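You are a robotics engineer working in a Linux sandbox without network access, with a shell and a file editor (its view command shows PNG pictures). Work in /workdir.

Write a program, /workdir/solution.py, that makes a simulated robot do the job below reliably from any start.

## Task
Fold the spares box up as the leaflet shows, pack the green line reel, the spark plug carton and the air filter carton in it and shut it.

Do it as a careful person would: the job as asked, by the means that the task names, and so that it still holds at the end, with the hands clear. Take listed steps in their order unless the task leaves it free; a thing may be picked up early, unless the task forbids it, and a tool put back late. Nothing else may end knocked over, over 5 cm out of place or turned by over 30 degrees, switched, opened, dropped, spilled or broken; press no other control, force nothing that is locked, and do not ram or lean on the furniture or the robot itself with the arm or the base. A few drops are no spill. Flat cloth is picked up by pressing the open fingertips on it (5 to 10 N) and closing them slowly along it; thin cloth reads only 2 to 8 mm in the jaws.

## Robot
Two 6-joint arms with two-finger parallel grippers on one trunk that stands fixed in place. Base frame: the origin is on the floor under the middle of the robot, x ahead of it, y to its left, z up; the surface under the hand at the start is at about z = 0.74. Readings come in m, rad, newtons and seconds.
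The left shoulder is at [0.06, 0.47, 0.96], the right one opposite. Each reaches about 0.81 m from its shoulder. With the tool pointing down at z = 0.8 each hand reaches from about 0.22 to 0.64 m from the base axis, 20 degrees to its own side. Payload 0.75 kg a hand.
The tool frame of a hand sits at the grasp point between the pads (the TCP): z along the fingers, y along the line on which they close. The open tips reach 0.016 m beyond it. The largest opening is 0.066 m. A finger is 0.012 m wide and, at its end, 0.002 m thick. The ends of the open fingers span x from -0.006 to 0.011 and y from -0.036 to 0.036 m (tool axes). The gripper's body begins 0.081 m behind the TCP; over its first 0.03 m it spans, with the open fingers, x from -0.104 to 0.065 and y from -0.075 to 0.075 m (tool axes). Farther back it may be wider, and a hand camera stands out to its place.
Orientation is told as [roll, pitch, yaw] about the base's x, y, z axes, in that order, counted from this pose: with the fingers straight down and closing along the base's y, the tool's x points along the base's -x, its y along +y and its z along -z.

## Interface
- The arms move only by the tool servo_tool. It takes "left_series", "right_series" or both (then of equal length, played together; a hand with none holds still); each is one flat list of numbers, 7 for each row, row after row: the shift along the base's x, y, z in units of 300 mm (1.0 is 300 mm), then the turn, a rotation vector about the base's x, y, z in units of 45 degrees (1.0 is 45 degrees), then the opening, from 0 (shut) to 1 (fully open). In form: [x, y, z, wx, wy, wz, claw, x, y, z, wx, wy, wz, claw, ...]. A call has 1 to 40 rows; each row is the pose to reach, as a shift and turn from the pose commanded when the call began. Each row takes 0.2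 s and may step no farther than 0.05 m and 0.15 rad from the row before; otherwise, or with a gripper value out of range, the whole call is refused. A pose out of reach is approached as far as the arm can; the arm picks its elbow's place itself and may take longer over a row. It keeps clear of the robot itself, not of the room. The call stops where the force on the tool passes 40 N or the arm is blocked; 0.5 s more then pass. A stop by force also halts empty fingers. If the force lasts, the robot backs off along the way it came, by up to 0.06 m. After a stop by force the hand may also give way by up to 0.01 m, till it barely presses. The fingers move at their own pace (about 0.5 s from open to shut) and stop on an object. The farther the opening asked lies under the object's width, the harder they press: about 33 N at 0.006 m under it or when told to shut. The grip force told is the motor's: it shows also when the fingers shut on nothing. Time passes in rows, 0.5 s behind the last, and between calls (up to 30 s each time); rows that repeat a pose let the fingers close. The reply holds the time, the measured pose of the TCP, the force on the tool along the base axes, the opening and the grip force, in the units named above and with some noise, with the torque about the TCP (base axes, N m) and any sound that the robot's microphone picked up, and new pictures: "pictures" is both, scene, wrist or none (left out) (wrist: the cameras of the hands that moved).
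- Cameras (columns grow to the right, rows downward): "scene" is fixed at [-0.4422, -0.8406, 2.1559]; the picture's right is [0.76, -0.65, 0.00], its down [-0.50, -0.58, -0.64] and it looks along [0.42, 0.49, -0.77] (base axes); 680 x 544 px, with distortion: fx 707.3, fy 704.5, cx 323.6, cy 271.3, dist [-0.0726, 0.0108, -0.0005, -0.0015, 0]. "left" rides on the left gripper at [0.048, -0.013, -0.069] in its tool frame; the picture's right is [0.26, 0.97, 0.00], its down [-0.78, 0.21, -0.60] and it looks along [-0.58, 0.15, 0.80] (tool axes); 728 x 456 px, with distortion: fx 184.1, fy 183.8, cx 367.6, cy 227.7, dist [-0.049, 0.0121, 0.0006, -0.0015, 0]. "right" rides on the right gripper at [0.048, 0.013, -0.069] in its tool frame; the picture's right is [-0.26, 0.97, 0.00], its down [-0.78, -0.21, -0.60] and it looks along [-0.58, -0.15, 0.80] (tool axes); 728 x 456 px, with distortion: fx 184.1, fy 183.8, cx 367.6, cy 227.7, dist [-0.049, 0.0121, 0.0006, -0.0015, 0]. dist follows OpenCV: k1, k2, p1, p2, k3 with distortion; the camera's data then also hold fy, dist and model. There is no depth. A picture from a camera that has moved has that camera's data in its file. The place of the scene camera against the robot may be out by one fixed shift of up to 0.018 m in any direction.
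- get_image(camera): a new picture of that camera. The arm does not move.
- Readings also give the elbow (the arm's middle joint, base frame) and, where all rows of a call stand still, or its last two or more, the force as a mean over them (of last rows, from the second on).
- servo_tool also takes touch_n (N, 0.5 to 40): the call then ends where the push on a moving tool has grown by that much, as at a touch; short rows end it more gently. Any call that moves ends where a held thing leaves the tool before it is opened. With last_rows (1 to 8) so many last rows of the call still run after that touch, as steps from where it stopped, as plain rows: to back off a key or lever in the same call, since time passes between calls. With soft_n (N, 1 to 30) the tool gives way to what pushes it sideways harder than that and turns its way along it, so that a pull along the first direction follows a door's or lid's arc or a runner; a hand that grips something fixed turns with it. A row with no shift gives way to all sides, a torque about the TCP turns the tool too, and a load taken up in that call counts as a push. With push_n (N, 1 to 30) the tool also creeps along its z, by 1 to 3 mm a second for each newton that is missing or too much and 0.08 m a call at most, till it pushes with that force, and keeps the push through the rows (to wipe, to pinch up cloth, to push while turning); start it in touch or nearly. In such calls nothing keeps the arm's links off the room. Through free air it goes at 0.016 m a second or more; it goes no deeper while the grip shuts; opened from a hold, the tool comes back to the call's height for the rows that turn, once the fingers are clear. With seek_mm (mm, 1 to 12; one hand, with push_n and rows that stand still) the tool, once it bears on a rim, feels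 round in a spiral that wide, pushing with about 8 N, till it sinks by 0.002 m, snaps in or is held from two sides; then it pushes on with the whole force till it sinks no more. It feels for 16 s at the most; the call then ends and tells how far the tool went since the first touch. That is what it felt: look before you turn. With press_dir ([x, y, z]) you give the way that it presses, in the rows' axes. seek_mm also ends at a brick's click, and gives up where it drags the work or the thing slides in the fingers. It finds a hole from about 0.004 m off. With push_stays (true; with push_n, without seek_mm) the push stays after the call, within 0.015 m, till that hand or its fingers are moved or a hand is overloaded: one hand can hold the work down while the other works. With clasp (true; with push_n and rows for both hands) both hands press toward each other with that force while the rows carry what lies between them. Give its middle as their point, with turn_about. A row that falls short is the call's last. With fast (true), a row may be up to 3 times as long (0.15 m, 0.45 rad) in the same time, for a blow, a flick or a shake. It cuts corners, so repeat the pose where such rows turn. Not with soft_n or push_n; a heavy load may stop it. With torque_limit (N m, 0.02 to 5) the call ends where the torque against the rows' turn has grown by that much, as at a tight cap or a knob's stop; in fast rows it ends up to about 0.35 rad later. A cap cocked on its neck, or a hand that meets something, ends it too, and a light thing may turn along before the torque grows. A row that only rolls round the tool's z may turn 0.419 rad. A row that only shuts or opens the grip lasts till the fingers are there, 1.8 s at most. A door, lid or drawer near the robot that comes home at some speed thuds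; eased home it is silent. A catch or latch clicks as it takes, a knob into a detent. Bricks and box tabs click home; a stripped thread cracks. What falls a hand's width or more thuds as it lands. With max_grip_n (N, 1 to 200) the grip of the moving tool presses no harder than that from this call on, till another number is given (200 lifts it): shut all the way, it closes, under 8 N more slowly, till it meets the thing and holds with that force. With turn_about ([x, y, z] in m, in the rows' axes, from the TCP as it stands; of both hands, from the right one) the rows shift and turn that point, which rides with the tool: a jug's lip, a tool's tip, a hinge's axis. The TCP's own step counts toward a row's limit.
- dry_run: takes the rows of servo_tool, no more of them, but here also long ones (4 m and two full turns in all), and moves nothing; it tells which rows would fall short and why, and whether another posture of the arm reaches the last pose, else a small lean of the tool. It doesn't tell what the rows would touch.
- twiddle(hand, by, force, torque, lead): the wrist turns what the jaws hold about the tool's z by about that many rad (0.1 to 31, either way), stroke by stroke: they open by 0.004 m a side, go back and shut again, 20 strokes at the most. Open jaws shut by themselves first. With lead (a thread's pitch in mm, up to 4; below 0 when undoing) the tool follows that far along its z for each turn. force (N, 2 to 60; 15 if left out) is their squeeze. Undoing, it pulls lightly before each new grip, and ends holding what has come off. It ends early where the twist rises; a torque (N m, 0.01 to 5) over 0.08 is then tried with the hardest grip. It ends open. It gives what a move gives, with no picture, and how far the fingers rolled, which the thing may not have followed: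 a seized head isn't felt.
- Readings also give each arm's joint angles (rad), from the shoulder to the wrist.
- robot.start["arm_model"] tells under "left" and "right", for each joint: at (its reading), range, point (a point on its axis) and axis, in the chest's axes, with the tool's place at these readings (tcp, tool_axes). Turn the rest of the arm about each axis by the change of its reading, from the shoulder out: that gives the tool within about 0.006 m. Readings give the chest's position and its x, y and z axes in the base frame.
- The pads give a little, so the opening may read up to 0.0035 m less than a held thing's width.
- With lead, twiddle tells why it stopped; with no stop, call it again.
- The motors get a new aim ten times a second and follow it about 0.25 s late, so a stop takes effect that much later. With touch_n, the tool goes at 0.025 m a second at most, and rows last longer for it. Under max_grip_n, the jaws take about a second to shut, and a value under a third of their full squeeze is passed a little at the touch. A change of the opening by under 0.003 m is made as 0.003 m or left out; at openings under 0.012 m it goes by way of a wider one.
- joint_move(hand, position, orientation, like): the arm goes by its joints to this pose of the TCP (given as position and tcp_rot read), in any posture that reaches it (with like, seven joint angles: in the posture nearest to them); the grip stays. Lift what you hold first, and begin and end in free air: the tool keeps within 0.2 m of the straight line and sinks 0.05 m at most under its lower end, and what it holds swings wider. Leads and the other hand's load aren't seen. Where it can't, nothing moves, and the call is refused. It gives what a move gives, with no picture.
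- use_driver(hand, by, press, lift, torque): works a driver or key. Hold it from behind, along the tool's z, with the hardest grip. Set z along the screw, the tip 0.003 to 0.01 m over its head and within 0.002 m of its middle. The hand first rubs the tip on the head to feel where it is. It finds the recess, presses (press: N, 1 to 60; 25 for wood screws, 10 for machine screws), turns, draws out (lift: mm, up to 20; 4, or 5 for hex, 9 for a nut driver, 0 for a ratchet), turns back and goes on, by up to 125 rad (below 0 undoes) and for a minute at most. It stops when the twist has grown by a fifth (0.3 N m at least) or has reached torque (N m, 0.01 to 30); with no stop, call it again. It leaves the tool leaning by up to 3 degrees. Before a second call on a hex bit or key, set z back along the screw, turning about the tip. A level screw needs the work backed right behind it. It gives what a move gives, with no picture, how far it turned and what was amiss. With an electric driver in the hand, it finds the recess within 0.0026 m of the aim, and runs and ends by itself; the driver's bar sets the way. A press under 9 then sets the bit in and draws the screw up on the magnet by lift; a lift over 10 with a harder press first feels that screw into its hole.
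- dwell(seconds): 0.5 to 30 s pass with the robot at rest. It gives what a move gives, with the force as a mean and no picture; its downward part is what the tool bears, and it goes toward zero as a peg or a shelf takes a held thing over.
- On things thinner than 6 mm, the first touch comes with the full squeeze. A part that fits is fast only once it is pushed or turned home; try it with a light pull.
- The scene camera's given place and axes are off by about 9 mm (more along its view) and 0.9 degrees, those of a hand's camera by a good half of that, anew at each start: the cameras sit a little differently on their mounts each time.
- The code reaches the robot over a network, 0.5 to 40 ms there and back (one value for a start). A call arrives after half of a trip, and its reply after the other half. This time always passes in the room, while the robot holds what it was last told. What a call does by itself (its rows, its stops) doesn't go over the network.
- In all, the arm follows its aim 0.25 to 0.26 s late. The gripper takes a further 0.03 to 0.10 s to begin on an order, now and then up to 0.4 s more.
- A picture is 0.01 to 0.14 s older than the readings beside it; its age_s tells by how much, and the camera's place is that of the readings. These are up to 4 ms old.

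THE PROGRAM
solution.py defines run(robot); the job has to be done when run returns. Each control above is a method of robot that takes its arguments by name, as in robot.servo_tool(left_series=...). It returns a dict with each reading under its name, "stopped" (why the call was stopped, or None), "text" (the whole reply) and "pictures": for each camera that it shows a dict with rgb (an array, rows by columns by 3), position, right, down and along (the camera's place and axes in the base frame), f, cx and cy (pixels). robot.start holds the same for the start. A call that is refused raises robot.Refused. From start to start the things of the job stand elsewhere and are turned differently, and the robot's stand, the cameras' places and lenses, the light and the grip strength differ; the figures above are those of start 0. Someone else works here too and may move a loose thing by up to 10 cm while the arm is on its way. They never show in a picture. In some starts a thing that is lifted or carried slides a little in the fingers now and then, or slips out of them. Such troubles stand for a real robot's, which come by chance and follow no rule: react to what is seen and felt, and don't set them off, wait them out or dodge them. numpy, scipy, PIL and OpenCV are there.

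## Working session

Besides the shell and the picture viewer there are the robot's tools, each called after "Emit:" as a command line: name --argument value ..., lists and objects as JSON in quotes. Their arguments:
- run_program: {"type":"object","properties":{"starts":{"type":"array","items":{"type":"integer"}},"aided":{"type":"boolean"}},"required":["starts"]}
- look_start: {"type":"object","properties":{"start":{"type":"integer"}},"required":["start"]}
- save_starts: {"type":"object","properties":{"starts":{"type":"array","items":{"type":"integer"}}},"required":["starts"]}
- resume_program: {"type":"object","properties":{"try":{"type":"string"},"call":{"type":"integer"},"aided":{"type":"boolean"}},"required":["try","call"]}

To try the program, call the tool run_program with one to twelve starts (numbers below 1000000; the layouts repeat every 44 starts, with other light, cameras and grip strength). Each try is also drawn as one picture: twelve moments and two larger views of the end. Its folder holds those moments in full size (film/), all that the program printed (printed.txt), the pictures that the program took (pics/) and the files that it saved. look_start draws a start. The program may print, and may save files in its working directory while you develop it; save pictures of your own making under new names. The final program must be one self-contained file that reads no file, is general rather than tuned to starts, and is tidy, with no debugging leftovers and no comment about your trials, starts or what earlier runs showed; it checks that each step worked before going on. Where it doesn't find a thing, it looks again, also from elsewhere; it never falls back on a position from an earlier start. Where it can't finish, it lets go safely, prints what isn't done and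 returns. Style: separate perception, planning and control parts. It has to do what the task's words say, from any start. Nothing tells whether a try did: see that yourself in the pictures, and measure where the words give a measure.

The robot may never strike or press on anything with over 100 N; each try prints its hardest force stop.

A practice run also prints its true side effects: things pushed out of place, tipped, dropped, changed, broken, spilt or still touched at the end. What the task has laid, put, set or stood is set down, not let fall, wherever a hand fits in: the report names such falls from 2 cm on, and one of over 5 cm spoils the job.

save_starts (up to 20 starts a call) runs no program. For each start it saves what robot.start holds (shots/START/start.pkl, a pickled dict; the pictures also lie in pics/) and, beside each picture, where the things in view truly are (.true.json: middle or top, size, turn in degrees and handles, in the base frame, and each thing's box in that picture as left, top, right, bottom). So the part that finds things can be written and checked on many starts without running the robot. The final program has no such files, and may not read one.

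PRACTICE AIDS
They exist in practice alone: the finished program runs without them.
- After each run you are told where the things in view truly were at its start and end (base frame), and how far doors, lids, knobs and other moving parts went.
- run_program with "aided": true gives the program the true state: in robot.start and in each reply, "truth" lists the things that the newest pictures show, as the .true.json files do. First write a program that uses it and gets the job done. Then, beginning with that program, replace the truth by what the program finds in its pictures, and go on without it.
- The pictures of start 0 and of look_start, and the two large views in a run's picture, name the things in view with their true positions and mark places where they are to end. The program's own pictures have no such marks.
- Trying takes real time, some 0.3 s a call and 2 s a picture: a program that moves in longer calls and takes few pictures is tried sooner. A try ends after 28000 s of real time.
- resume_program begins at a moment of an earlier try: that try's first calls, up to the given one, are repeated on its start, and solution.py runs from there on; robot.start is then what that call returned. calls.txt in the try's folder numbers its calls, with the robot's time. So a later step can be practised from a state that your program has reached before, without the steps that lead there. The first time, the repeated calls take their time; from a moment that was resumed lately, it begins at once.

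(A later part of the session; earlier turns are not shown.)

```bash
cd /workdir && cat p/3_planning.py
```

```text
# ======================================================================================================
# Planning: the fingers' ways for each fold, where the box has to lie, and how to move the spares
# ======================================================================================================

Way = namedtuple('Way', 'pose width force')


def stance(yaw=0, lean=0, tilt=0):
    """A hand that points down, turned by yaw. Lean tips its top away from its camera's side, about the line on
    which the fingers close; tilt tips it along that line, so that the finger of the same sign is the lower."""
    return Rotation.from_euler('yxz', (lean, -tilt, yaw), degrees=True).as_matrix() @ TOOL_DOWN


def way(point, rotation, width=0, finger=0, force=(0, 0, 0)):
    """The fingertips' middle, or the tip of finger 1 or -1, at a point, pushing with a force (N)."""
    tip = TIP + vec(0, finger * width / 2, 0) * MM
    return Way(frame(rotation, vec(*point) * MM - rotation @ tip), width, vec(*force))


def raised(target, height, width=None):
    pose = frame(origin=UP * height * MM) @ target.pose
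    return Way(pose, target.width if width is None else width, np.zeros(3))


def in_frame(base, target):
    return Way(base @ target.pose, target.width, base[:3, :3] @ target.force)


def sweep(first, last, step):
    return np.linspace(first, last, int(np.ceil(abs(last - first) / step)) + 1)[1:]


Hold = namedtuple('Hold', 'hand way')


def hold(hand, point, lean, width=60, force=(0, 0, -24)):
    """A hand that keeps the box in place with its two fingertips, leaning to its own side."""
    return Hold(hand, way(point + UP * 4 * sin(lean), stance(90 * OWN_SIDE[hand], lean), width, force=force))


class Step:
    """A step of the folding: who works and who holds, the angles that it should leave and the least that will do."""

    hand, hold, result, least = 'right', None, {}, {}

    @property
    def name(self):
        return next(iter(self.result))

    @property
    def focus(self):
        return {'near': -1, 'far': 1}.get(self.name.split()[0], 0)

    def done(self, angles):
        return all(angles[name] >= angle for name, angle in self.least.items())

    def outcomes(self):
        """The sets of angles that the step may leave, whether it worked or not; the likeliest comes first."""
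        return [self.result] + [{self.name: angle} for angle in range(0, 125, 3)]

    def key_ways(self):
        return []

    def needs(self):
        """The hands' poses for which there must be room."""
        return [(self.hand, target) for target in self.key_ways()] + [self.hold]


class Flick(Step):
    """Lifts a flat panel: one finger presses against its cut edge and carries that up along its arc.

    The finger's place is given as its distance out from the hinge and its height."""

    def __init__(self, hinge, out, length, rotation):
        self.hinge, self.out, self.length, self.rotation = vec(*hinge), vec(*out), length, rotation
        self.finger = np.sign(rotation[:2, 1] @ self.out)

    def at(self, distance, height, push=0, press=0, width=FULL_OPENING):
        return way((*(self.hinge + self.out * distance), height), self.rotation, width, self.finger,
                   (*(-self.out * push), -press))

    def hover(self):
        return self.at(self.length, 65)

    def place_of(self, tip):
        return (tip[:2] - self.hinge) @ self.out, tip[2]

    def counter(self, push):
        """The holding hand's force; the table's friction takes the rest of the push."""
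        return self.hold.way.force + vec(*self.out, 0) * 0.6 * push

    def preload(self, distance, floor, push):
        """The push is built up with the tip firmly on the table, along which it then slides to the edge."""
        return [self.at(distance - 1, floor, push * share, press)
                for share, press in ((0.3, 8), (1, 11), (1, 11), (1, 9), (1, 7), (1, 5), (1, 4))]

    def lifting(self, edge, touch, push):
        """The arc of the edge, begun from where the finger touches it."""
        start = np.degrees(np.arcsin(edge[1] / self.length))
        return [self.at(*(touch + self.length * vec(cos(a) - cos(start), sin(a) - sin(start))), push)
                for a in sweep(start, self.LIFT, 4)]

    def leaving(self):
        return [self.at(self.length + 4, self.length * sin(self.LIFT)), self.hover()]


class Bend(Flick):
    """A panel that is flicked up and then swept far over, since card springs back by two fifths."""

    LIFT = 52

    def __init__(self, crease, hinge, out, length, rotation, holder, peak, result, least):
        super().__init__(hinge, out, length, rotation)
        self.crease, self.hold, self.peak = crease, holder, peak
        self.result, self.least, self.radius = {crease: result}, {crease: least}, length - 9

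    def edge(self, angles):
        angle = max(angles[self.crease], 0)
        return self.length * cos(angle) + FACE * sin(angle), self.length * sin(angle)

    def lifted_outcomes(self):
        return [{self.crease: angle} for angle in range(0, 70, 2)]

    def on_face(self, angle, pushing=1):
        width = np.interp(angle, (90, 130), (FULL_OPENING, 30))
        return self.at(self.radius * cos(angle) + FACE * sin(angle), self.radius * sin(angle) - FACE * cos(angle),
                       5 * sin(angle) * pushing, max(-6 * cos(angle), 0) * pushing, width)

    def sweep_over(self, angles, peak):
        distance, height = self.edge(angles)
        low, start = max(height - 12, 0), max(angles[self.crease], 0)
        rising = [self.at(self.length * cos(a), min(self.radius, self.length * sin(a) - height + low), 5)
                  for a in np.arange(start, 86, 8)]
        return [self.at(distance + 5, low), self.at(distance, low, 2)] + rising + [
            self.on_face(a) for a in sweep(80, peak, 10)]

    def let_go(self, peak):
        free = self.result[self.crease] - 12
        outside = self.length * cos(free) + 3
        return [self.on_face(a, 0) for a in sweep(peak, free, 20)] + [self.at(outside, 42), self.at(outside, 80)]

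    def key_ways(self):
        return [self.at(self.length + 5, 0, 13), self.on_face(self.peak)]


class Side(Bend):
    """A side wall. Far over, its ears meet the flat end walls and are bent outward."""

    def __init__(self, word, holder, tilt, peak):
        s = 1 if word == 'far' else -1
        super().__init__(f'{word} side', (81.5 * s, -45), (s, 0), 45.5, stance(-90, 15, tilt * s), holder, peak, 84, 74)
        self.ears = f'{word} front ear', f'{word} back ear'

    def outcomes(self):
        return [{**option, **dict.fromkeys(self.ears, ear)} for option in super().outcomes()
                for ear in ((-7, -22, -37) if 80 < option[self.crease] < 100 else (0,))]


class Ear(Step):
    """An ear, gripped by its faces and swung far round its crease."""

    OPENING = 56

    def __init__(self, word, end, holder):
        self.side, self.crease, self.hold = f'{word} side', f'{word} {end} ear', holder
        self.u, self.v = 1 if word == 'far' else -1, 1 if end == 'front' else -1
        self.hand, self.grip, self.peak, result, least = {
            'front': ('left', (25, 33), 152, 86, 72), 'back': ('right', (30, 42), 168, 93, 87)}[end]
        self.result, self.least = {self.crease: result}, {self.crease: least}
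        self.rotation = rot((0, self.u * np.pi / 2, 0)) @ stance(-90 * self.u * self.v)
        self.shoulder = unit(vec(min(-0.6 * self.u, 0), OWN_SIDE[self.hand], 0))

    def at(self, side, angle, width=0):
        place = panel_frames({self.side: side, self.crease: angle})[self.crease]
        point = apply(place, vec(self.u * (81.5 + self.grip[0]), self.v * (68.3 + self.grip[1]), 0) * MM) / MM
        upright = place[:3, :3] @ self.rotation
        return way(point, upright @ rot((0, np.radians(14) * (upright[:, 0] @ -self.shoulder), 0)), width)

    def outcomes(self):
        return super().outcomes() + [{self.crease: angle} for angle in range(-40, 0, 8)]

    def key_ways(self):
        return [self.at(86, 8, self.OPENING)] + [self.at(86, angle) for angle in (45, 90, 125, self.peak)]


class FrontWall(Flick):
    """The front wall is raised and its inner wall rolled over the ears, pinched there, and pressed home."""

    LIFT = 64
    hand, hold = 'left', hold('right', (0, -50, FACE), 28)
    result, least = {'front': 90, 'top': 90, 'inner': 90}, {'front': 84, 'top': 75}
    SPRUNG = {'front': 50, 'top': 20, 'inner': 69}

    def __init__(self):
        super().__init__((0, 120), (0, 1), 45, stance(tilt=12))

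    def edge(self, angles):
        _, v, z = panel_point('inner', angles, 0, 165)
        return v - self.hinge[1], max(z, 0)

    def lifted_outcomes(self):
        return [{'front': front, 'top': 0.2 * inner, 'inner': inner} for front in (0, 3, 8) for inner in range(0, 40, 3)]

    def outcomes(self):
        rolled = [{'front': front, 'top': top, 'inner': inner}
                  for front in range(20, 81, 10) for top, inner in ((8, 25), (20, 69), (40, 72))]
        return [self.result] + rolled + self.lifted_outcomes()[::3]

    @staticmethod
    def roller(v, z, tilt, outer=0, press=0):
        """The inner finger at (v, z) with the outer one as far out as given."""
        width = np.clip((outer - v) / cos(tilt), 0, 64)
        return way((40, v, z), stance(0, 15, tilt), width, -1, (0, 0, -press))

    def on_inner(self, front, inner, off=0):
        """Close to the inner wall's crease, where a push raises the front wall rather than bending that crease."""
        _, v, z = panel_point('inner', {'front': front, 'top': 3 + front / 12, 'inner': inner}, 0, 141, -2.4 - off)
        return self.roller(v, z, 30, v + np.interp(front, (40, 70), (0, 52)))

    def entry(self, angles):
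        """From above the table to behind the inner wall."""
        _, v, z = panel_point('inner', angles, 0, 165)
        if angles['front'] + angles['top'] + angles['inner'] > 65:
            behind = self.on_inner(angles['front'], angles['inner'], 10)
            return [raised(behind, 45), behind]
        return [self.roller(v + 10, z + 30, 30), self.roller(v + 5, max(z - 20, 3), 30), self.roller(v - 14, max(z - 20, 3), 30)]

    def rise(self, angles):
        return [self.on_inner(front, max(angles['inner'], 55)) for front in np.linspace(angles['front'], 90, 9)]

    def roll(self):
        return [self.roller(*point) for point in ((48, 55, 30, 82), (43, 48, 30, 77), (41, 40, 30, 75, 2),
                                                  (44, 32, 28, 74, 3), (51, 25, 25, 74, 4))]

    @staticmethod
    def pinch():
        """The hand comes upright with its fingers told to shut on the double wall."""
        return [way((40, 73, 16), stance(0, 15, tilt), width, 1, (0, 0, -press))._replace(width=0)
                for tilt, press, width in ((25, 5, 18), (25, 5, 18), (15, 8, 13), (5, 10, 9), (0, 8, 9))]

    @staticmethod
    def on_ridge(height, press=0, width=0):
        return way((-55, 66, height), stance(-90, 15, -8), width, force=(0, -0.1 * press, -press))

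    def key_ways(self):
        return [self.at(self.length + 5, 0, 13), self.roller(165, 3, 30), self.roll()[2], self.pinch()[-1]]

    def needs(self):
        return super().needs() + [('right', self.on_ridge(47, 30))]


def on_lid(back, lid, distance, tilt, off=0, push=0, press=0):
    """The shut right fingertips on the lid's outside, at a distance from its hinge."""
    point = panel_point('lid', {'back': back, 'lid': lid}, 0, -116.5 - distance, -FACE - off)
    return way(point, stance(tilt=-tilt), force=(0, push, -press))


class BackWall(Step):
    """The lid is lifted by its flap. The fingers then get in under it and lever the back wall up."""

    hold = hold('left', (0, 66, 48), 38, 50, (0, -4, -15))
    result, least = {'back': 44, 'lid': 35}, {'back': 30}

    def outcomes(self):
        return [self.result] + [{'back': back, 'lid': lid} for back in range(0, 65, 8) for lid in range(0, 62, 6)]

    @staticmethod
    def round_lid(angles):
        return [on_lid(angles['back'], angles['lid'], *point) for point in ((175, 35, -35), (160, 45, 20))]

    @staticmethod
    def on_flap(angles, lid, width=0, beyond=0, give=0):
        bent = {'back': angles['back'], 'lid': lid, 'flap': angles['flap'] - give}
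        point = panel_point('flap', bent, 0, -263.5 - beyond)
        return way(point, stance(tilt=angles['back'] + lid + angles['flap'] - 90), width)

    def lift(self, angles):
        return [self.on_flap(angles, lid, give=lid / 4) for lid in sweep(angles['lid'], 60, 5)]

    def lower(self, angles):
        return ([self.on_flap(angles, lid) for lid in (48, 38, 28)] + [self.on_flap(angles, 28, 24)] * 2
                + [self.on_flap(angles, 28, 24, 46)])

    @staticmethod
    def creep_under(angles):
        """On the way down the lid rests on the fingers' flank; their tips would drag on it."""
        lid = min(angles['lid'], 45)
        return [on_lid(*point) for point in ((angles['back'], lid, 120, 45, 14), (2, max(lid, 35), 115, 45, 6),
                                             (4, 48, 110, 47), (6, 47, 75, 48), (6, 46, 35, 48))]

    @staticmethod
    def lever():
        return [on_lid(back, np.interp(back, (50, 90), (54, 48)), 35, 48, 0, 5 * sin(back + 25), -5 * cos(back + 25))
                for back in sweep(2, 92, 7)]

    @staticmethod
    def let_go():
        return [on_lid(back, lid, 35, 48) for back, lid in ((75, 45), (60, 42), (45, 36))] + [on_lid(45, 36, 70, 48, 15)]

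    def key_ways(self):
        flat = {'back': 0, 'lid': 0, 'flap': 66}
        return [self.on_flap(flat, 0, 22), self.on_flap(flat, 60), self.creep_under(flat)[-1], self.lever()[-1]]

    def needs(self):
        return super().needs() + [('right', Shut.pressing(91, 12)), ('left', Shut.on_top(48))]


class Shut(Step):
    """The right hand pushes the lid over; the left one straddles the front wall and guides the flap in."""

    GRIP = 40
    result, least = {'back': 90, 'lid': 90}, {'back': 82, 'lid': 83}

    def outcomes(self):
        return [self.result] + [{'back': back, 'lid': lid} for back in range(45, 91, 9) for lid in range(36, 86, 6)]

    @staticmethod
    def guide(v, z, tilt, width=0):
        return way((0, v, z), stance(tilt=tilt), width, 1)

    def approach(self, angles, off):
        return on_lid(angles['back'], angles['lid'], self.GRIP, 48, off)

    def swing(self, angles):
        backs = np.r_[angles['back'], sweep(min(angles['back'], 90), 91, 7)]
        lids = np.maximum(angles['lid'], np.interp(backs, (49, 70, 78, 85, 91), (40, 45, 48, 53, 61)))
        return [on_lid(back, lid, self.GRIP, np.interp(back, (62, 91), (48, 44)), push=np.interp(back, (49, 70), (0, 2)))
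                for back, lid in zip(backs, lids)]

    @classmethod
    def pressing(cls, lid, press):
        return on_lid(91, lid, cls.GRIP, 41, push=3, press=press)

    @staticmethod
    def on_top(height, press=0):
        return way((0, 52, height), stance(tilt=30), force=(0, 0, -press))


def wing(word, s, holder, tilt):
    return Bend(f'{word} wing', (77 * s, -180), (s, 0), 38, stance(-90, 14, tilt * s), holder,
                peak=164, result=94, least=85)


FOLDS = [
    Side('far', hold('left', (-45, -38, FACE), 28), tilt=12, peak=152),
    Side('near', hold('left', (25, -32, FACE), 33, 44), tilt=8, peak=144),
    Ear('far', 'front', hold('right', (0, -45, FACE), 25, force=(0, 0, -18))),
    Ear('near', 'front', hold('right', (0, -45, FACE), 25, force=(0, 0, -18))),
    FrontWall(),
    Ear('far', 'back', hold('left', (-25, 13, FACE), 25, 40, (0, 0, -18))),
    Ear('near', 'back', hold('left', (25, 13, FACE), 25, 40, (0, 0, -18))),
    wing('far', 1, hold('left', (-25, -152, FACE), 33), 12),
    wing('near', -1, hold('left', (15, -152, FACE), 33, 48), 8),
    Bend('flap', (0, -249.5), (0, -1), 36.8, stance(tilt=-12), hold('left', (0, -135, FACE), 33),
         peak=112, result=65, least=54),
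    BackWall(),
]


class Room:
    """Tells how much room there is for the box and the hands, on this table and within the arms' reach."""

    REACH = 0.585
    BENCH_CORNER = 0.165, 0.835
    LEAFLET_SLOPE, LEAFLET_TOP = 0.55, 0.27

    def __init__(self, table, kinematics):
        self.table, self.kinematics = table, kinematics

    def for_hand(self, hand, target, places, height):
        """The least margin (m) of a way, for each place (x, y, yaw) of the frame in which it is given."""
        spheres = hand_spheres(target.pose, target.width)
        xy, z, radius = placed(places, spheres), spheres[:, 2] + height, spheres[:, 3]
        shoulder = self.kinematics[hand].shoulder
        reach = self.REACH - np.hypot(np.linalg.norm(xy[:, -1] - shoulder[:2], axis=1), z[-1] - shoulder[2])
        x_over, z_over = xy[..., 0] - self.BENCH_CORNER[0], z - self.BENCH_CORNER[1]
        bench = np.where(z_over > 0, np.hypot(np.maximum(x_over, 0), z_over), x_over) - radius - 0.013
        foot = xy - np.outer(z - TABLE, (self.LEAFLET_SLOPE, 0))
        beside_leaflet = (xy[..., 0] > 0.42) & (foot[..., 0] > 0.36) & (z - radius < TABLE + self.LEAFLET_TOP)
        leaflet = np.where(beside_leaflet, self.table.obstacle_distance(foot) - radius - 0.004, 1)
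        on_table = np.where(z < TABLE + 0.012, self.table.rim_distance(xy) - 0.006, 1)
        return np.min([reach, bench.min(1), leaflet.min(1), on_table.min(1)], 0)

    def for_step(self, step, angles, places, spares):
        card = folded(angles)[::5]
        xy = placed(places, card)
        margins = [np.where(xy[..., 0] > 0.3, self.table.obstacle_distance(xy) - 0.004, 1).min(1),
                   self.table.rim_distance(xy).min(1)]
        margins += [np.linalg.norm(xy - spare[:2, 3], axis=2).min(1) - 0.045 for spare in spares.values()]
        return np.min(margins + [self.for_hand(*need, places, TABLE + FACE * MM) for need in step.needs()], 0)

    def place_for(self, steps, angles, place, spares):
        """Where the box should lie for the first of the steps and for as many more as can be; None if it may stay."""
        places = np.r_[place[None], grid(np.arange(0.3, 0.46, 0.005), np.arange(-0.1, 0.09, 0.01),
                                         np.radians(np.arange(-14, 15, 2)))]
        margin = self.for_step(steps[0], angles, places, spares)
        if margin[0] >= min(0, margin.max() - 0.005):
            return None
        for step, following in zip(steps, steps[1:]):
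            angles = {**angles, **step.result}
            further = np.minimum(margin, self.for_step(following, angles, places, spares))
            if further.max() < 0.008:
                break
            margin = further
        return places[np.argmax(np.minimum(margin, 0.03) - 0.02 * np.abs(places[:, 2]))]

    def front_line(self, steps, angles, place):
        """How far to the left the card will reach while it is folded."""
        farthest = placed(place[None], folded(angles))[..., 1].max()
        for k, step in enumerate(steps):
            better = self.place_for(steps[k:], angles, place, {})
            place = place if better is None else better
            farthest = max(farthest, placed(place[None], folded(angles))[..., 1].max())
            angles = {**angles, **step.result}
        return farthest

    def drag_stance(self, hand, points):
        """A stance that leans towards the shoulder by as much as it takes to reach all these points."""
        to_shoulder = self.kinematics[hand].shoulder[:2] - points
        farthest = max(to_shoulder, key=np.linalg.norm)
        lean = max(np.arcsin(max(np.linalg.norm(farthest) - self.REACH + 0.02, 0) / 0.223), np.radians(15))
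        return rot(np.cross(UP, (*unit(farthest), 0)) * lean) @ TOOL_DOWN


def drag_spots(angles):
    """Where the two hands press on the card to slide it."""
    lies_flat = max(angles[name] for name in ('front', 'top', 'inner')) < 5
    return {'left': vec(0, 140 if lies_flat else 5, FACE), 'right': vec(0, -165, FACE)}


def rest_way(hand, place, focus):
    """Where a hand waits, with a view of the box's near side (focus -1), its middle or its far side (1)."""
    x = np.clip(place[0] + np.interp(focus, (-1, 0, 1), (-0.035, -0.01, 0.03)), 0.3, 0.44)
    y = max(place[1] + 0.17, 0.12) if hand == 'left' else np.clip(place[1] - 0.22, -0.28, -0.15)
    lean = np.interp(focus, (-1, 0, 1), (20, 8, 0))
    return way(vec(x, y, TABLE + 0.17) / MM, stance(0, lean, 15 * OWN_SIDE[hand]), FULL_OPENING)


def survey_way(hand, far):
    point = vec(0.44 if far else 0.3, 0.15 if hand == 'left' else -0.18, TABLE + 0.2)
    return way(point / MM, stance(lean=-15 * far), FULL_OPENING)


SLOTS = {FILTER: (-30, 22, 0), REEL: (-30, -27, 0), PLUG: (36, -5, 90)}


def slot_frame(box, name):
    u, v, yaw = SLOTS[name]
    return box @ level_frame(u * MM, v * MM, np.radians(yaw), FACE * MM)


def is_packed(box, name, spare):
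    corners = apply(inverse(box) @ spare, spare_corners(name)) / MM
    return np.abs(corners[:, 0]).max() < 72 and -62 < corners[:, 1].min() and corners[:, 1].max() < 54


Carry = namedtuple('Carry', 'grip size target')


class Carrier:
    """Chooses how the left hand takes a spare, so that it fits in both where it takes it and where it puts it."""

    def __init__(self, room, belief, spares):
        self.room, self.spares = room, spares
        inward = np.cross(UP, OUTLINE_ALONG)
        sheets = [folded(belief.angles, OUTLINE + inward * depth * MM)[::2] for depth in (0, 15)]
        self.card = apply(belief.box, np.concatenate(sheets))
        self.standing = self.card[self.card[:, 2] > TABLE + 0.008]

    @staticmethod
    def grips(name):
        """Ways of holding a spare, in its own frame, each with the size between the fingers; the plainest first."""
        length, width, _ = SIZES[name]
        yaws = {REEL: np.arange(0, 360, 30), PLUG: (0, 180), FILTER: (0, 90, 180, 270)}[name]
        choices = sorted(grid(yaws, np.arange(-35, 36, 7), (0, -7, 7)), key=lambda c: abs(c[1] - 7) + 4 * abs(c[2]))
        for yaw, lean, tilt in choices:
            rotation, size = stance(yaw, lean, tilt), length if yaw % 180 else width
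            yield way((*(rotation[:2, 2] * 6), 6 + 5 * sin(abs(lean))), rotation, min(size + 24, FULL_OPENING)), size

    def fits(self, name, target, width):
        target = target._replace(width=width)
        others = [apply(place, spare_corners(other)) for other, place in self.spares.items() if other != name]
        points = np.concatenate([self.standing] + others)
        for height in (0, 30, 60):
            lifted = raised(target, height)
            if self.room.for_hand('left', lifted, np.zeros((1, 3)), 0)[0] < 0.002:
                return False
            if len(points) and clearance(hand_spheres(lifted.pose, width), np.c_[points, np.zeros(len(points))]) < 0.003:
                return False
        arm = self.room.kinematics['left']
        q, miss = arm.posture(target.pose, arm.home)
        return miss < MM and abs(q[5]) < 2.9

    def plan(self, name, targets):
        """A carry to the first of the target frames that can be served, or None."""
        turns = [frame(rot(UP * turn)) for turn in np.radians(np.arange(0, 360, 30 if name == REEL else 180))]
        grips = [(grip, size) for grip, size in self.grips(name)
                 if self.fits(name, in_frame(self.spares[name], grip), grip.width)][:40]
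        for target in targets:
            for grip, size in grips:
                for turned in sorted((target @ turn for turn in turns), key=lambda t: gap(t, self.spares[name])[1]):
                    if self.fits(name, in_frame(turned, grip), size + 10):
                        return Carry(grip, size, turned)
        return None

    def parking_frames(self, name, line):
        """Free places on the table beyond a line in y, the handiest first."""
        spots, here = grid(np.arange(0.26, 0.56, 0.01), np.arange(line, 0.45, 0.01)), self.spares[name]
        margins = [self.room.table.rim_distance(spots) - 0.045, self.room.table.obstacle_distance(spots) - 0.05,
                   np.linalg.norm(spots[:, None] - self.card[:, :2], axis=2).min(1) - 0.06]
        margins += [np.linalg.norm(spots - place[:2, 3], axis=1) - 0.085
                    for other, place in self.spares.items() if other != name]
        cost = (np.linalg.norm(spots - here[:2, 3], axis=1) + np.abs(spots[:, 0] - 0.38)
                - 10 * np.minimum(np.min(margins, 0), 0))
        yaw = rotvec(here[:3, :3])[2]
        return [level_frame(*spots[k], yaw + turn, TABLE) for k in np.argsort(cost)[:6] for turn in (0, np.pi / 2)]
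```

```bash
cd /workdir && cat p/4_control.py
```

```text
# ======================================================================================================
# Control: the arms
# ======================================================================================================

class Arm:
    """Keeps track of one arm, and turns wanted postures into commands that make up for friction and sag."""

    SLACK = vec(5, 10.5, 8, 3.3, 2.6, 6.3) * 1e-3

    def __init__(self, hand, start):
        self.hand, self.kinematics = hand, Kinematics(start, hand)
        self.read(start)
        self.command, self.aim, self.opening = self.pose, self.q, min(self.width, FULL_OPENING)
        self.heading, self.sag = np.zeros(6), vec(0, -10, -4, 0, 0, 0) * 1e-3
        self.astray = True

    def read(self, reply):
        turn = Rotation.from_euler('xyz', reply[self.hand + '_tcp_rot']).as_matrix()
        self.pose = frame(turn @ TOOL_DOWN, reply[self.hand + '_position'])
        self.q = self.kinematics.solve(self.pose, np.array(reply[self.hand + '_joint angles'])[Kinematics.USED])[0]
        self.width = reply[self.hand + '_width'] / MM

    def path(self, targets, joint_error, step, turn):
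        """The postures and openings, row by row, that lead through ways given in the base frame."""
        kinematics, rows = self.kinematics, []
        q, pose, width = self.aim, kinematics.forward(self.aim), self.opening
        for target in targets:
            goal, miss = kinematics.posture(target.pose, q + joint_error)
            if miss > 0.006:
                raise Trouble(f'the {self.hand} hand cannot reach far enough')
            goal = goal - joint_error + kinematics.wind_up(goal, target.force)
            goal_pose, start, change = kinematics.forward(goal), q, np.abs(goal - q)
            distance, angle = gap(pose, goal_pose)
            count = int(np.ceil(max(1, distance / step, angle / turn, change[5] / turn)))
            for share in np.arange(1, count + 1) / count:
                blend = start + (goal - start) * share
                turned = kinematics.forward(blend) if change[5] > 0.8 else between(pose, goal_pose, share)
                q = kinematics.solve(frame(turned[:3, :3], between(pose, goal_pose, share)[:3, 3]), blend)[0]
                rows.append((q, width + (target.width - width) * share))
            pose, width = goal_pose, target.width
        return rows

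    def pushing(self, force):
        """Rows that leave a hand where it touches something, and bring its push to this force."""
        goal = self.q + self.kinematics.wind_up(self.q, force)
        return [(self.aim + (goal - self.aim) * share, self.opening) for share in sweep(0, 1, 0.2)]

    def series(self, rows):
        """The numbers for servo_tool; the arm is then taken to be at the last row."""
        numbers, origin = [], self.command
        for q, width in rows:
            self.heading = np.clip(self.heading + (q - self.aim) / 1.5e-3, -1, 1)
            self.aim, self.opening, self.command = q, width, self.command_for(q)
            numbers += [*(self.command[:3, 3] - origin[:3, 3]) / 0.3,
                        *rotvec(self.command[:3, :3] @ origin[:3, :3].T) / (np.pi / 4), width / FULL_OPENING]
        return [float(number) for number in numbers]

    def command_for(self, q):
        return self.kinematics.forward(q + self.sag + self.SLACK * self.heading)

    def learn_sag(self, before):
        """After a move through free air, joints that slid, or stuck short of their aim, tell their sag."""
        error = self.q - self.aim
        telling = ((self.q - before) * self.heading > 1.5e-3) | (error * self.heading < 0)
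        self.sag -= 0.5 * telling * (np.abs(self.heading) > 0.9) * np.clip(error, -0.02, 0.02)


class Rig:
    """Both arms and their cameras. Ways are in the box frame unless another base is given."""

    WORLD = np.eye(4)

    def __init__(self, robot):
        self.robot, self.belief, self.table, self.holder, self.clicks = robot, Belief(), None, None, 0
        self.arms = {hand: Arm(hand, robot.start) for hand in HANDS}
        self.cameras = {hand: Camera(hand, arm.kinematics, robot.start['pictures'][hand], arm.pose)
                        for hand, arm in self.arms.items()}

    def call(self, method, hands, **arguments):
        """Calls the robot. If it stops short, the hands' commanded poses are no longer known."""
        try:
            reply = getattr(self.robot, method)(**arguments)
            problem = reply['stopped'] or ('a pose is out of reach' if 'out of reach' in reply['text'] else None)
            self.clicks += str(reply.get('heard')).count('click')
            for arm in self.arms.values():
                arm.read(reply)
        except self.robot.Refused as refusal:
            problem = str(refusal)
        if problem:
            for hand in hands:
                self.arms[hand].astray = True
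            raise Trouble(problem)

    def dwell(self, seconds):
        self.call('dwell', (), seconds=seconds)

    def picture(self, hand):
        return View(self.robot.get_image(camera=hand)['pictures'][hand], self.cameras[hand], self.arms[hand].q)

    def look(self, *hands, outcomes=()):
        views = [self.picture(hand) for hand in hands]
        self.belief = track_box(self.belief, views, self.table, outcomes)
        return views

    def tool(self, hand):
        arm = self.arms[hand]
        return arm.kinematics.forward(arm.q + self.belief.joint_error(hand))

    def tip(self, hand, finger=0):
        """A fingertip's place in the box frame."""
        point = TIP + vec(0, finger * self.arms[hand].width / 2, 0) * MM
        return apply(inverse(self.belief.box) @ self.tool(hand), point) / MM

    def move(self, ways, base=None, step=30, turn=0.11, free=False, hold=None, **options):
        """Takes each hand through its ways, by so many mm and rad a row. Free says that it touches nothing.
        Hold is a new force for the hand that holds the box."""
        base = self.belief.box if base is None else base
        paths = {hand: self.arms[hand].path([in_frame(base, target) for target in targets],
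                                            self.belief.joint_error(hand), step * MM, turn)
                 for hand, targets in ways.items()}
        if hold is not None:
            paths[self.holder] = self.arms[self.holder].pushing(base[:3, :3] @ hold)
        count = max(map(len, paths.values()))
        paths = {hand: rows + rows[-1:] * (count - len(rows)) for hand, rows in paths.items()}
        self.keep_apart(paths, count)
        for first in range(0, count, 40):
            before = {hand: self.arms[hand].q for hand in paths}
            series = {hand + '_series': self.arms[hand].series(rows[first:first + 40]) for hand, rows in paths.items()}
            self.call('servo_tool', paths, pictures='none', **series, **options)
            for hand in paths if free else ():
                self.arms[hand].learn_sag(before[hand])

    def keep_apart(self, paths, count):
        def bulk(hand, row):
            arm = self.arms[hand]
            q, width = paths[hand][row] if hand in paths else (arm.q, arm.width)
            return arm_spheres(arm.kinematics, q + self.belief.joint_error(hand), width)

        gaps = [clearance(bulk('left', row), bulk('right', row)) for row in range(count)]
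        if min(gaps) < min(gaps[0], 0) - 0.003:
            raise Trouble('the hands would meet')

    def settle(self, hand, target, base=None):
        """Moves through free air, and makes up for what the hand falls short."""
        goal, arm = (self.belief.box if base is None else base) @ target.pose, self.arms[hand]
        self.move({hand: [target]}, base, free=True)
        for _ in range(2):
            distance, angle = gap(self.tool(hand), goal)
            if distance < 0.8 * MM and angle < 0.008:
                break
            arm.aim, arm.heading = arm.q, np.zeros(6)
            self.move({hand: [target]}, base, free=True)

    def set_fingers(self, hand, width, rows=3, **options):
        arm = self.arms[hand]
        arm.opening = width
        self.call('servo_tool', [hand], pictures='none', **{hand + '_series': arm.series([(arm.aim, width)] * rows)},
                  **options)
        return arm.width

    def jump(self, hand, q):
        """Goes to a posture by the joints, which also makes the commanded pose known."""
        arm = self.arms[hand]
        command, like = arm.command_for(q), np.zeros(7)
        like[Kinematics.USED] = q
        self.call('joint_move', [hand], hand=hand, position=command[:3, 3].tolist(), like=like.tolist(),
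                  orientation=Rotation.from_matrix(command[:3, :3] @ TOOL_DOWN).as_euler('xyz').tolist())
        arm.command, arm.aim, arm.astray = command, q, False

    def press(self, hand, target):
        """Comes down on the card and holds it there until the hand is sent to rest."""
        self.move({hand: [raised(target, 10)]}, free=True)
        self.move({hand: [raised(target, -1)]}, step=5)
        self.holder = hand
        for share in (0.5, 1):
            self.move({}, hold=target.force * share)

    def let_go(self, height=75):
        hand, self.holder = self.holder, None
        here = Way(self.tool(hand), self.arms[hand].opening, np.zeros(3))
        self.move({hand: [raised(here, 2)] * 2 + [raised(here, height)]}, self.WORLD, step=20)

    def lift(self, hand, height=75, width=None):
        """Goes straight up from wherever the hand is commanded to be."""
        arm = self.arms[hand]
        arm.opening = arm.opening if width is None else width
        self.holder = None if hand == self.holder else self.holder
        rows = [(0, 0, z * MM / 0.3, 0, 0, 0, arm.opening / FULL_OPENING) for z in (0, 0, *sweep(0, height, 25))]
        self.call('servo_tool', [hand], pictures='none', **{hand + '_series': np.ravel(rows).tolist()})
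        arm.heading = np.sign(np.linalg.solve(arm.kinematics.jacobian(arm.q)[1], vec(0, 0, 1, 0, 0, 0)))
        self.jump(hand, arm.q)

    def rest(self, *hands, focus=0):
        for hand in hands:
            if self.arms[hand].astray:
                self.lift(hand)
            if hand == self.holder:
                self.let_go()
            self.move({hand: [rest_way(hand, self.belief.place, focus)]}, self.WORLD, free=True, max_grip_n=200)

    def arrive(self, hand, hover, outcomes=()):
        """Goes to a place over the box and looks at it from there."""
        for _ in range(2):
            box = self.belief.box
            self.move({hand: [hover]}, free=True)
            self.look(hand, outcomes=outcomes)
            shift = gap(box @ hover.pose, self.belief.box @ hover.pose)[0]
            if shift > 0.035:
                raise Trouble('the box has moved')
            if shift < 0.012:
                break
```

```bash
cd /workdir && cat p/5_job.py
```

```text
# ======================================================================================================
# Control: the job
# ======================================================================================================

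class Job:
    """Folds, packs and shuts; each step is checked by sight and is tried again if it fell short."""

    TRIES = 4

    def __init__(self, robot):
        self.rig, self.room, self.spares = Rig(robot), None, {}
        self.folds = {Side: self.bend, Bend: self.bend, Ear: self.swing_ear, FrontWall: self.roll_front,
                      BackWall: self.raise_back}

    @property
    def angles(self):
        return self.rig.belief.angles

    def tasks(self):
        """What is to be done, in order: a name, and an action that takes the number of earlier tries."""
        tasks = [('finding the box and the spares', self.survey), ('making room for the box', self.clear_table)]
        for k, step in enumerate(FOLDS):
            tasks.append((f'folding the {step.name}', lambda tries, k=k: self.fold(FOLDS[k:], tries)))
        for name in SLOTS:
            tasks.append((f'packing the {name}', lambda tries, name=name: self.pack(name)))
        return tasks + [('shutting the box', self.shut)]

    def carry_out(self, tasks):
        for k, (_, action) in enumerate(tasks):
            for tries in range(self.TRIES):
                try:
                    action(tries)
                    break
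                except Trouble as trouble:
                    reason = trouble
                    self.withdraw()
            else:
                print(f'Not done ({reason}):', ', '.join(name for name, _ in tasks[k:]))
                return

    def withdraw(self):
        """Lets go and takes both hands clear, the one that does not hold the box down first."""
        rig = self.rig
        for hand in sorted(HANDS, key=lambda hand: hand == rig.holder) * 2:
            arm = rig.arms[hand]
            try:
                if hand != rig.holder and apply(arm.pose, TIP)[2] < TABLE + 0.1:
                    rig.lift(hand, width=min(arm.width + 14, FULL_OPENING))
                rig.rest(hand)
            except Trouble:
                continue
        rig.belief.unsettle()

    # Looking about

    def survey(self, tries):
        rig, views = self.rig, {hand: [] for hand in HANDS}
        for far in (0, 1):
            for hand in sorted(HANDS, key=lambda hand: -OWN_SIDE[hand] * rig.arms[hand].pose[1, 3]):
                arm, target = rig.arms[hand], raised(survey_way(hand, far), 20 * tries)
                if arm.astray:
                    rig.jump(hand, arm.kinematics.posture(target.pose, arm.q)[0])
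                rig.move({hand: [target]}, rig.WORLD, free=True)
            for hand in HANDS:
                views[hand].append(rig.picture(hand))
        for hand in HANDS:
            rig.cameras[hand].calibrate(views[hand])
        views = views['right'] + views['left']
        anywhere = grid(np.arange(0.26, 0.58, 0.015), np.arange(-0.38, 0.14, 0.015), np.radians(np.arange(-180, 180, 7.5)))
        belief, support = locate_box(Belief(), views[:2] + views[2:3], anywhere)
        if support < 250:
            raise Trouble('the box is not to be seen')
        rig.table = TableMap(belief, views)
        rig.belief, self.room = belief, Room(rig.table, {hand: arm.kinematics for hand, arm in rig.arms.items()})
        self.spares = {}
        self.spot_spares(views)
        for name in set(SLOTS) - set(self.spares):
            self.seek(name)
        rig.table.discount(self.spares)

    def spot_spares(self, views, names=SLOTS):
        """Notes the spares that these pictures show whole, and returns their names."""
        seen = []
        for name in names:
            sightings = [see_spare(self.rig.belief, view, name, self.rig.table) for view in views]
            place, misfit = min(filter(None, sightings), key=lambda sighting: sighting[1], default=(None, 1))
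            if misfit < 3.5 * MM:
                self.spares[name] = place
                seen.append(name)
        return seen

    def seek(self, name):
        """Looks for a spare from one place after another."""
        for x, y, z in ((330, 200, 200), (440, 200, 200), (270, 120, 200), (380, 300, 220), (480, 90, 200), (380, 50, 230)):
            self.rig.move({'left': [way((x, y, TABLE / MM + z), stance(lean=-10), FULL_OPENING)]}, Rig.WORLD, free=True)
            if self.spot_spares([self.rig.picture('left')], [name]):
                return
        raise Trouble(f'the {name} is not to be seen')

    # Moving things

    def carry(self, name, targets, height):
        """Takes a spare and sets it down in one of the frames that targets(carrier) offers."""
        rig = self.rig

        def plan():
            carrier = Carrier(self.room, rig.belief, self.spares)
            return carrier.plan(name, targets(carrier))

        carry = plan()
        for hover in (85, 30):
            for _ in range(3):
                if carry is None:
                    return False
                before = self.spares[name]
                rig.move({'left': [raised(carry.grip, hover, FULL_OPENING)]}, before, free=True)
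                if not self.spot_spares([rig.picture('left')], [name]):
                    if hover == 30:
                        break
                    self.seek(name)
                self.spares[name] = nearest_alike(name, self.spares[name], before)
                shift, turn = gap(before, self.spares[name])
                if shift < 0.012 and turn < 0.15:
                    break
                rig.move({'left': [raised(carry.grip, 85, FULL_OPENING)]}, before, free=True)
                carry = plan()
            else:
                raise Trouble(f'the {name} keeps moving')
        self.pick_up(name, carry)
        self.put_down(name, carry, height)
        return True

    def pick_up(self, name, carry):
        rig = self.rig
        rig.settle('left', raised(carry.grip, 22), self.spares[name])
        rig.move({'left': [carry.grip]}, self.spares[name], step=8)
        if abs(rig.set_fingers('left', 0, 6, max_grip_n=7) - carry.size) > 5:
            raise Trouble(f'the {name} is not between the fingers')

    def put_down(self, name, carry, height):
        rig, held = self.rig, carry.grip._replace(width=0)
        start, end = in_frame(self.spares[name], held), in_frame(carry.target, held)
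        rig.move({'left': [raised(start, height), raised(end, height)]}, rig.WORLD, step=20, free=True)
        if rig.arms['left'].width < carry.size - 6:
            raise Trouble(f'the {name} slipped out')
        rig.settle('left', raised(end, height), rig.WORLD)
        rig.move({'left': [raised(end, 12)]}, rig.WORLD, step=12)
        rig.move({'left': [raised(end, -2)]}, rig.WORLD, step=4)
        self.spares[name] = carry.target
        width = min(carry.size + 10, FULL_OPENING)
        rig.set_fingers('left', width, max_grip_n=200)
        rig.move({'left': [raised(end, 25, width), raised(end, 85, width)]}, rig.WORLD, step=15)

    def park(self, name, line):
        if not self.carry(name, lambda carrier: carrier.parking_frames(name, line), 35):
            raise Trouble(f'there is no way to move the {name}')

    def clear_table(self, tries):
        """Moves the spares that lie where the box has to go."""
        rig = self.rig
        line = self.room.front_line(FOLDS, self.angles, rig.belief.place) + 0.06
        rig.rest('right')
        for _ in range(6):
            rig.rest('left')
            self.spot_spares(rig.look('left', 'right'))
            in_the_way = [name for name, place in self.spares.items() if place[1, 3] < line]
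            if not in_the_way:
                return
            self.park(max(in_the_way, key=lambda name: self.spares[name][1, 3]), line + 0.01)
        raise Trouble('the spares stay in the way')

    def drag(self, place):
        """Slides the box to a place with one fingertip of each hand."""
        rig, spots = self.rig, drag_spots(self.angles)
        goal = level_frame(*place, rig.belief.box[2, 3])
        stances = {hand: self.room.drag_stance(hand, np.array([apply(box, spot * MM)[:2] for box in (rig.belief.box, goal)]))
                   for hand, spot in spots.items()}

        def at(hand, box, height=0, force=(0, 0, 0)):
            return way(apply(box, spots[hand] * MM) / MM + UP * height, stances[hand], force=force)

        for hand in HANDS:
            rig.arrive(hand, in_frame(inverse(rig.belief.box), at(hand, rig.belief.box, 75)._replace(width=40)))
        box = rig.belief.box
        rig.move({hand: [at(hand, box, 10)] for hand in HANDS}, rig.WORLD, free=True)
        rig.move({hand: [at(hand, box)] for hand in HANDS}, rig.WORLD, step=5)
        ends = {hand: apply(rig.tool(hand), TIP) + apply(goal, spot * MM) - apply(box, spot * MM)
                for hand, spot in spots.items()}
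        rig.move({hand: [at(hand, box, 0, (0, 0, -9))] for hand in HANDS}, rig.WORLD, step=5)
        rig.move({hand: [at(hand, between(box, goal, share), 0, (0, 0, -9)) for share in sweep(0, 1, 0.125)]
                  for hand in HANDS}, rig.WORLD, step=15)
        extra = {hand: np.zeros(3) for hand in HANDS}
        for _ in range(3):
            short = {hand: (ends[hand] - apply(rig.tool(hand), TIP)) * (1, 1, 0) for hand in HANDS}
            if max(map(np.linalg.norm, short.values())) < 0.003:
                break
            extra = {hand: np.clip(extra[hand] + short[hand], -0.03, 0.03) for hand in HANDS}
            rig.move({hand: [at(hand, frame(origin=extra[hand]) @ goal, 0, (0, 0, -9))] for hand in HANDS},
                     rig.WORLD, step=6)
        rig.move({hand: [at(hand, goal), at(hand, goal, 75)] for hand in HANDS}, rig.WORLD)
        rig.belief.expect_place(place)
        rig.rest(*HANDS)
        rig.look(*HANDS)

    # Folding

    def fold(self, steps, tries):
        rig, step = self.rig, steps[0]
        if tries:
            rig.rest(*HANDS, focus=step.focus)
            rig.look(*HANDS, outcomes=step.outcomes())
            if step.done(self.angles):
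                return
        for _ in range(3):
            place = self.room.place_for(steps, self.angles, rig.belief.place, self.spares)
            if place is None:
                break
            self.drag(place)
        holder, target = step.hold
        rig.arrive(holder, raised(target, max(80 - apply(target.pose, TIP)[2] / MM, 50)))
        rig.press(holder, target)
        rig.belief.unsettle()
        self.folds[type(step)](step, tries)
        rig.rest(step.hand, holder, focus=step.focus)
        self.check(step)

    def check(self, step):
        self.rig.belief.unsettle()
        self.spot_spares(self.rig.look(*HANDS, outcomes=step.outcomes()))
        if not step.done(self.angles):
            raise Trouble(f'the {step.name} sprang back')

    def flick(self, step):
        """Lifts the panel's edge until a finger gets under it, harder each time."""
        rig, hand = self.rig, step.hand
        rig.arrive(hand, step.hover())
        for push in (15, 17, 19, 21, None):
            distance, height = edge = step.edge(self.angles)
            if height > 6.5:
                return
            if push is None:
                raise Trouble('an edge will not lift')
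            rig.settle(hand, step.at(distance + 5, height + 8))
            rig.move({hand: [step.at(distance + 4, -4.5)]}, step=4)
            floor = max(rig.tip(hand, step.finger)[2], -4)
            rig.move({hand: step.preload(distance, floor, push)}, step=8, hold=step.counter(push))
            touch = vec(step.place_of(rig.tip(hand, step.finger))[0], floor)
            if touch[0] > distance - 15:
                rig.move({hand: step.lifting(edge, touch, push)}, step=8)
            rig.move({hand: step.leaving()}, step=15, hold=step.counter(0))
            rig.belief.unsettle()
            rig.arrive(hand, step.hover(), step.lifted_outcomes())

    def bend(self, step, tries):
        rig, peak = self.rig, min(step.peak + 6 * tries, 176)
        self.flick(step)
        distance, height = step.edge(self.angles)
        rig.settle(step.hand, step.at(distance + 7, height + 8))
        rig.move({step.hand: step.sweep_over(self.angles, peak)}, step=8, hold=step.counter(5))
        rig.dwell(5)
        rig.move({step.hand: step.let_go(peak)})

    def swing_ear(self, step, tries):
        rig, hand, peak = self.rig, step.hand, min(step.peak + 5 * tries, 174)
        rig.arrive(hand, raised(step.at(self.angles[step.side], max(self.angles[step.crease], 8), step.OPENING), 55))
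        side, angle, free = self.angles[step.side], max(self.angles[step.crease], 8), step.result[step.crease]
        rig.settle(hand, step.at(side, angle, step.OPENING))
        if not 0.8 < rig.set_fingers(hand, 0) < 7:
            raise Trouble('an ear is not between the fingers')
        side = np.clip(side, 84, 89)
        rig.move({hand: [step.at(side, a) for a in sweep(angle, peak, 7)]}, turn=0.135)
        rig.dwell(4)
        loose = step.at(side, free, 25)
        rig.move({hand: [step.at(side, a) for a in sweep(peak, free, 7)] + [loose] * 3 + [raised(loose, 55)]}, turn=0.135)

    def roll_front(self, step, tries):
        rig = self.rig
        if step.edge(self.angles)[1] < 15:
            self.flick(step)
        rig.arrive('left', step.entry(self.angles)[0])
        _, behind, *under = step.entry(self.angles)
        rig.settle('left', behind)
        rig.move({'left': under + step.rise(self.angles) + step.roll()}, step=7)
        rig.arms['left'].opening = 0
        rig.move({'left': step.pinch()}, turn=0.05)
        if not 6.5 < rig.set_fingers('left', 0, 2, max_grip_n=10) < 12:
            raise Trouble('the front wall is not pinched double')
        rig.belief.expect_angles({'front': 90, 'top': 60, 'inner': 119})
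        rig.let_go(90)
        rig.arrive('right', step.on_ridge(85, width=50))
        rig.settle('right', step.on_ridge(57))
        clicks = rig.clicks
        for press in (10, 18, 26, 32, 38, 42):
            rig.move({'right': [step.on_ridge(47, press)] * 4}, step=6)
            if rig.clicks > clicks or rig.tip('right')[2] < 38:
                break
        rig.move({'right': [step.on_ridge(47), step.on_ridge(90)]}, step=15)
        rig.rest('right')
        rig.set_fingers('left', 30, max_grip_n=200)
        rig.lift('left')

    def raise_back(self, step, tries):
        rig = self.rig
        if self.angles['lid'] < 18:
            rig.arrive('right', step.on_flap(self.angles, self.angles['lid'], 40, 70))
            angles = self.angles
            rig.settle('right', step.on_flap(angles, angles['lid'], 22))
            if not 0.8 < rig.set_fingers('right', 0) < 7:
                raise Trouble('the flap is not between the fingers')
            rig.move({'right': step.lift(angles)}, step=15)
            rig.dwell(3)
            rig.move({'right': step.lower(angles)}, step=20)
            rig.belief.expect_angles({'back': 1, 'lid': 23})
        rig.move({'right': step.round_lid(self.angles)}, free=True)
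        rig.move({'right': step.creep_under(self.angles)}, step=10)
        rig.move({'right': step.lever()}, step=6)
        rig.dwell(4)
        rig.move({'right': step.let_go() + step.round_lid(step.result)[::-1]}, step=20)

    # Packing and shutting

    def pack(self, name):
        rig = self.rig
        for _ in range(3):
            rig.rest('left')
            if name not in self.spot_spares(rig.look(*HANDS)):
                self.seek(name)
            if is_packed(rig.belief.box, name, self.spares[name]):
                return
            if not self.carry(name, lambda carrier: [slot_frame(rig.belief.box, name)], 62):
                self.park(name, rig.belief.place[1] + 0.15)
        raise Trouble(f'the {name} is not in the box')

    def shut(self, tries):
        rig, step = self.rig, Shut()
        rig.look(*HANDS, outcomes=step.outcomes())
        if step.done(self.angles):
            return
        rig.arrive('left', step.guide(110, 70, 45, 40))
        rig.settle('left', step.guide(82, 40, 52, 16))
        rig.move({'left': [step.guide(72.5, 40, 52, 16)]}, step=4)
        rig.move({'right': [step.approach(self.angles, 70)]}, free=True)
        rig.settle('right', step.approach(self.angles, 8))
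        rig.move({'right': step.swing(self.angles)}, step=5)
        rig.move({'left': [step.guide(72.5, 40, 30, 17)]}, turn=0.08)
        for tilt, lid, press in ((18, 63, 1), (18, 69, 3), (24, 75, 4), (30, 82, 8)):
            rig.move({'left': [step.guide(72.5, 40, tilt, 15 + tilt / 15)], 'right': [step.pressing(lid, press)] * 3},
                     step=3, turn=0.05)
        rig.move({'left': [step.guide(82, 46, 40, 17), step.guide(95, 60, 40, 17)]}, step=6)
        rig.move({'right': [step.pressing(91, 12)] * 2}, step=5)
        rig.move({'left': [step.guide(80, 75, 30), step.on_top(70)]})
        rig.move({'left': [step.on_top(48, 12)] * 3}, step=5)
        rig.move({'right': [step.pressing(91, 0), raised(step.pressing(91, 0), 60)]}, step=15)
        rig.move({'left': [step.on_top(48), step.on_top(100)]}, step=10)
        rig.rest(*HANDS)
        rig.dwell(5)
        self.check(step)


def run(robot):
    job = Job(robot)
    job.carry_out(job.tasks())
```

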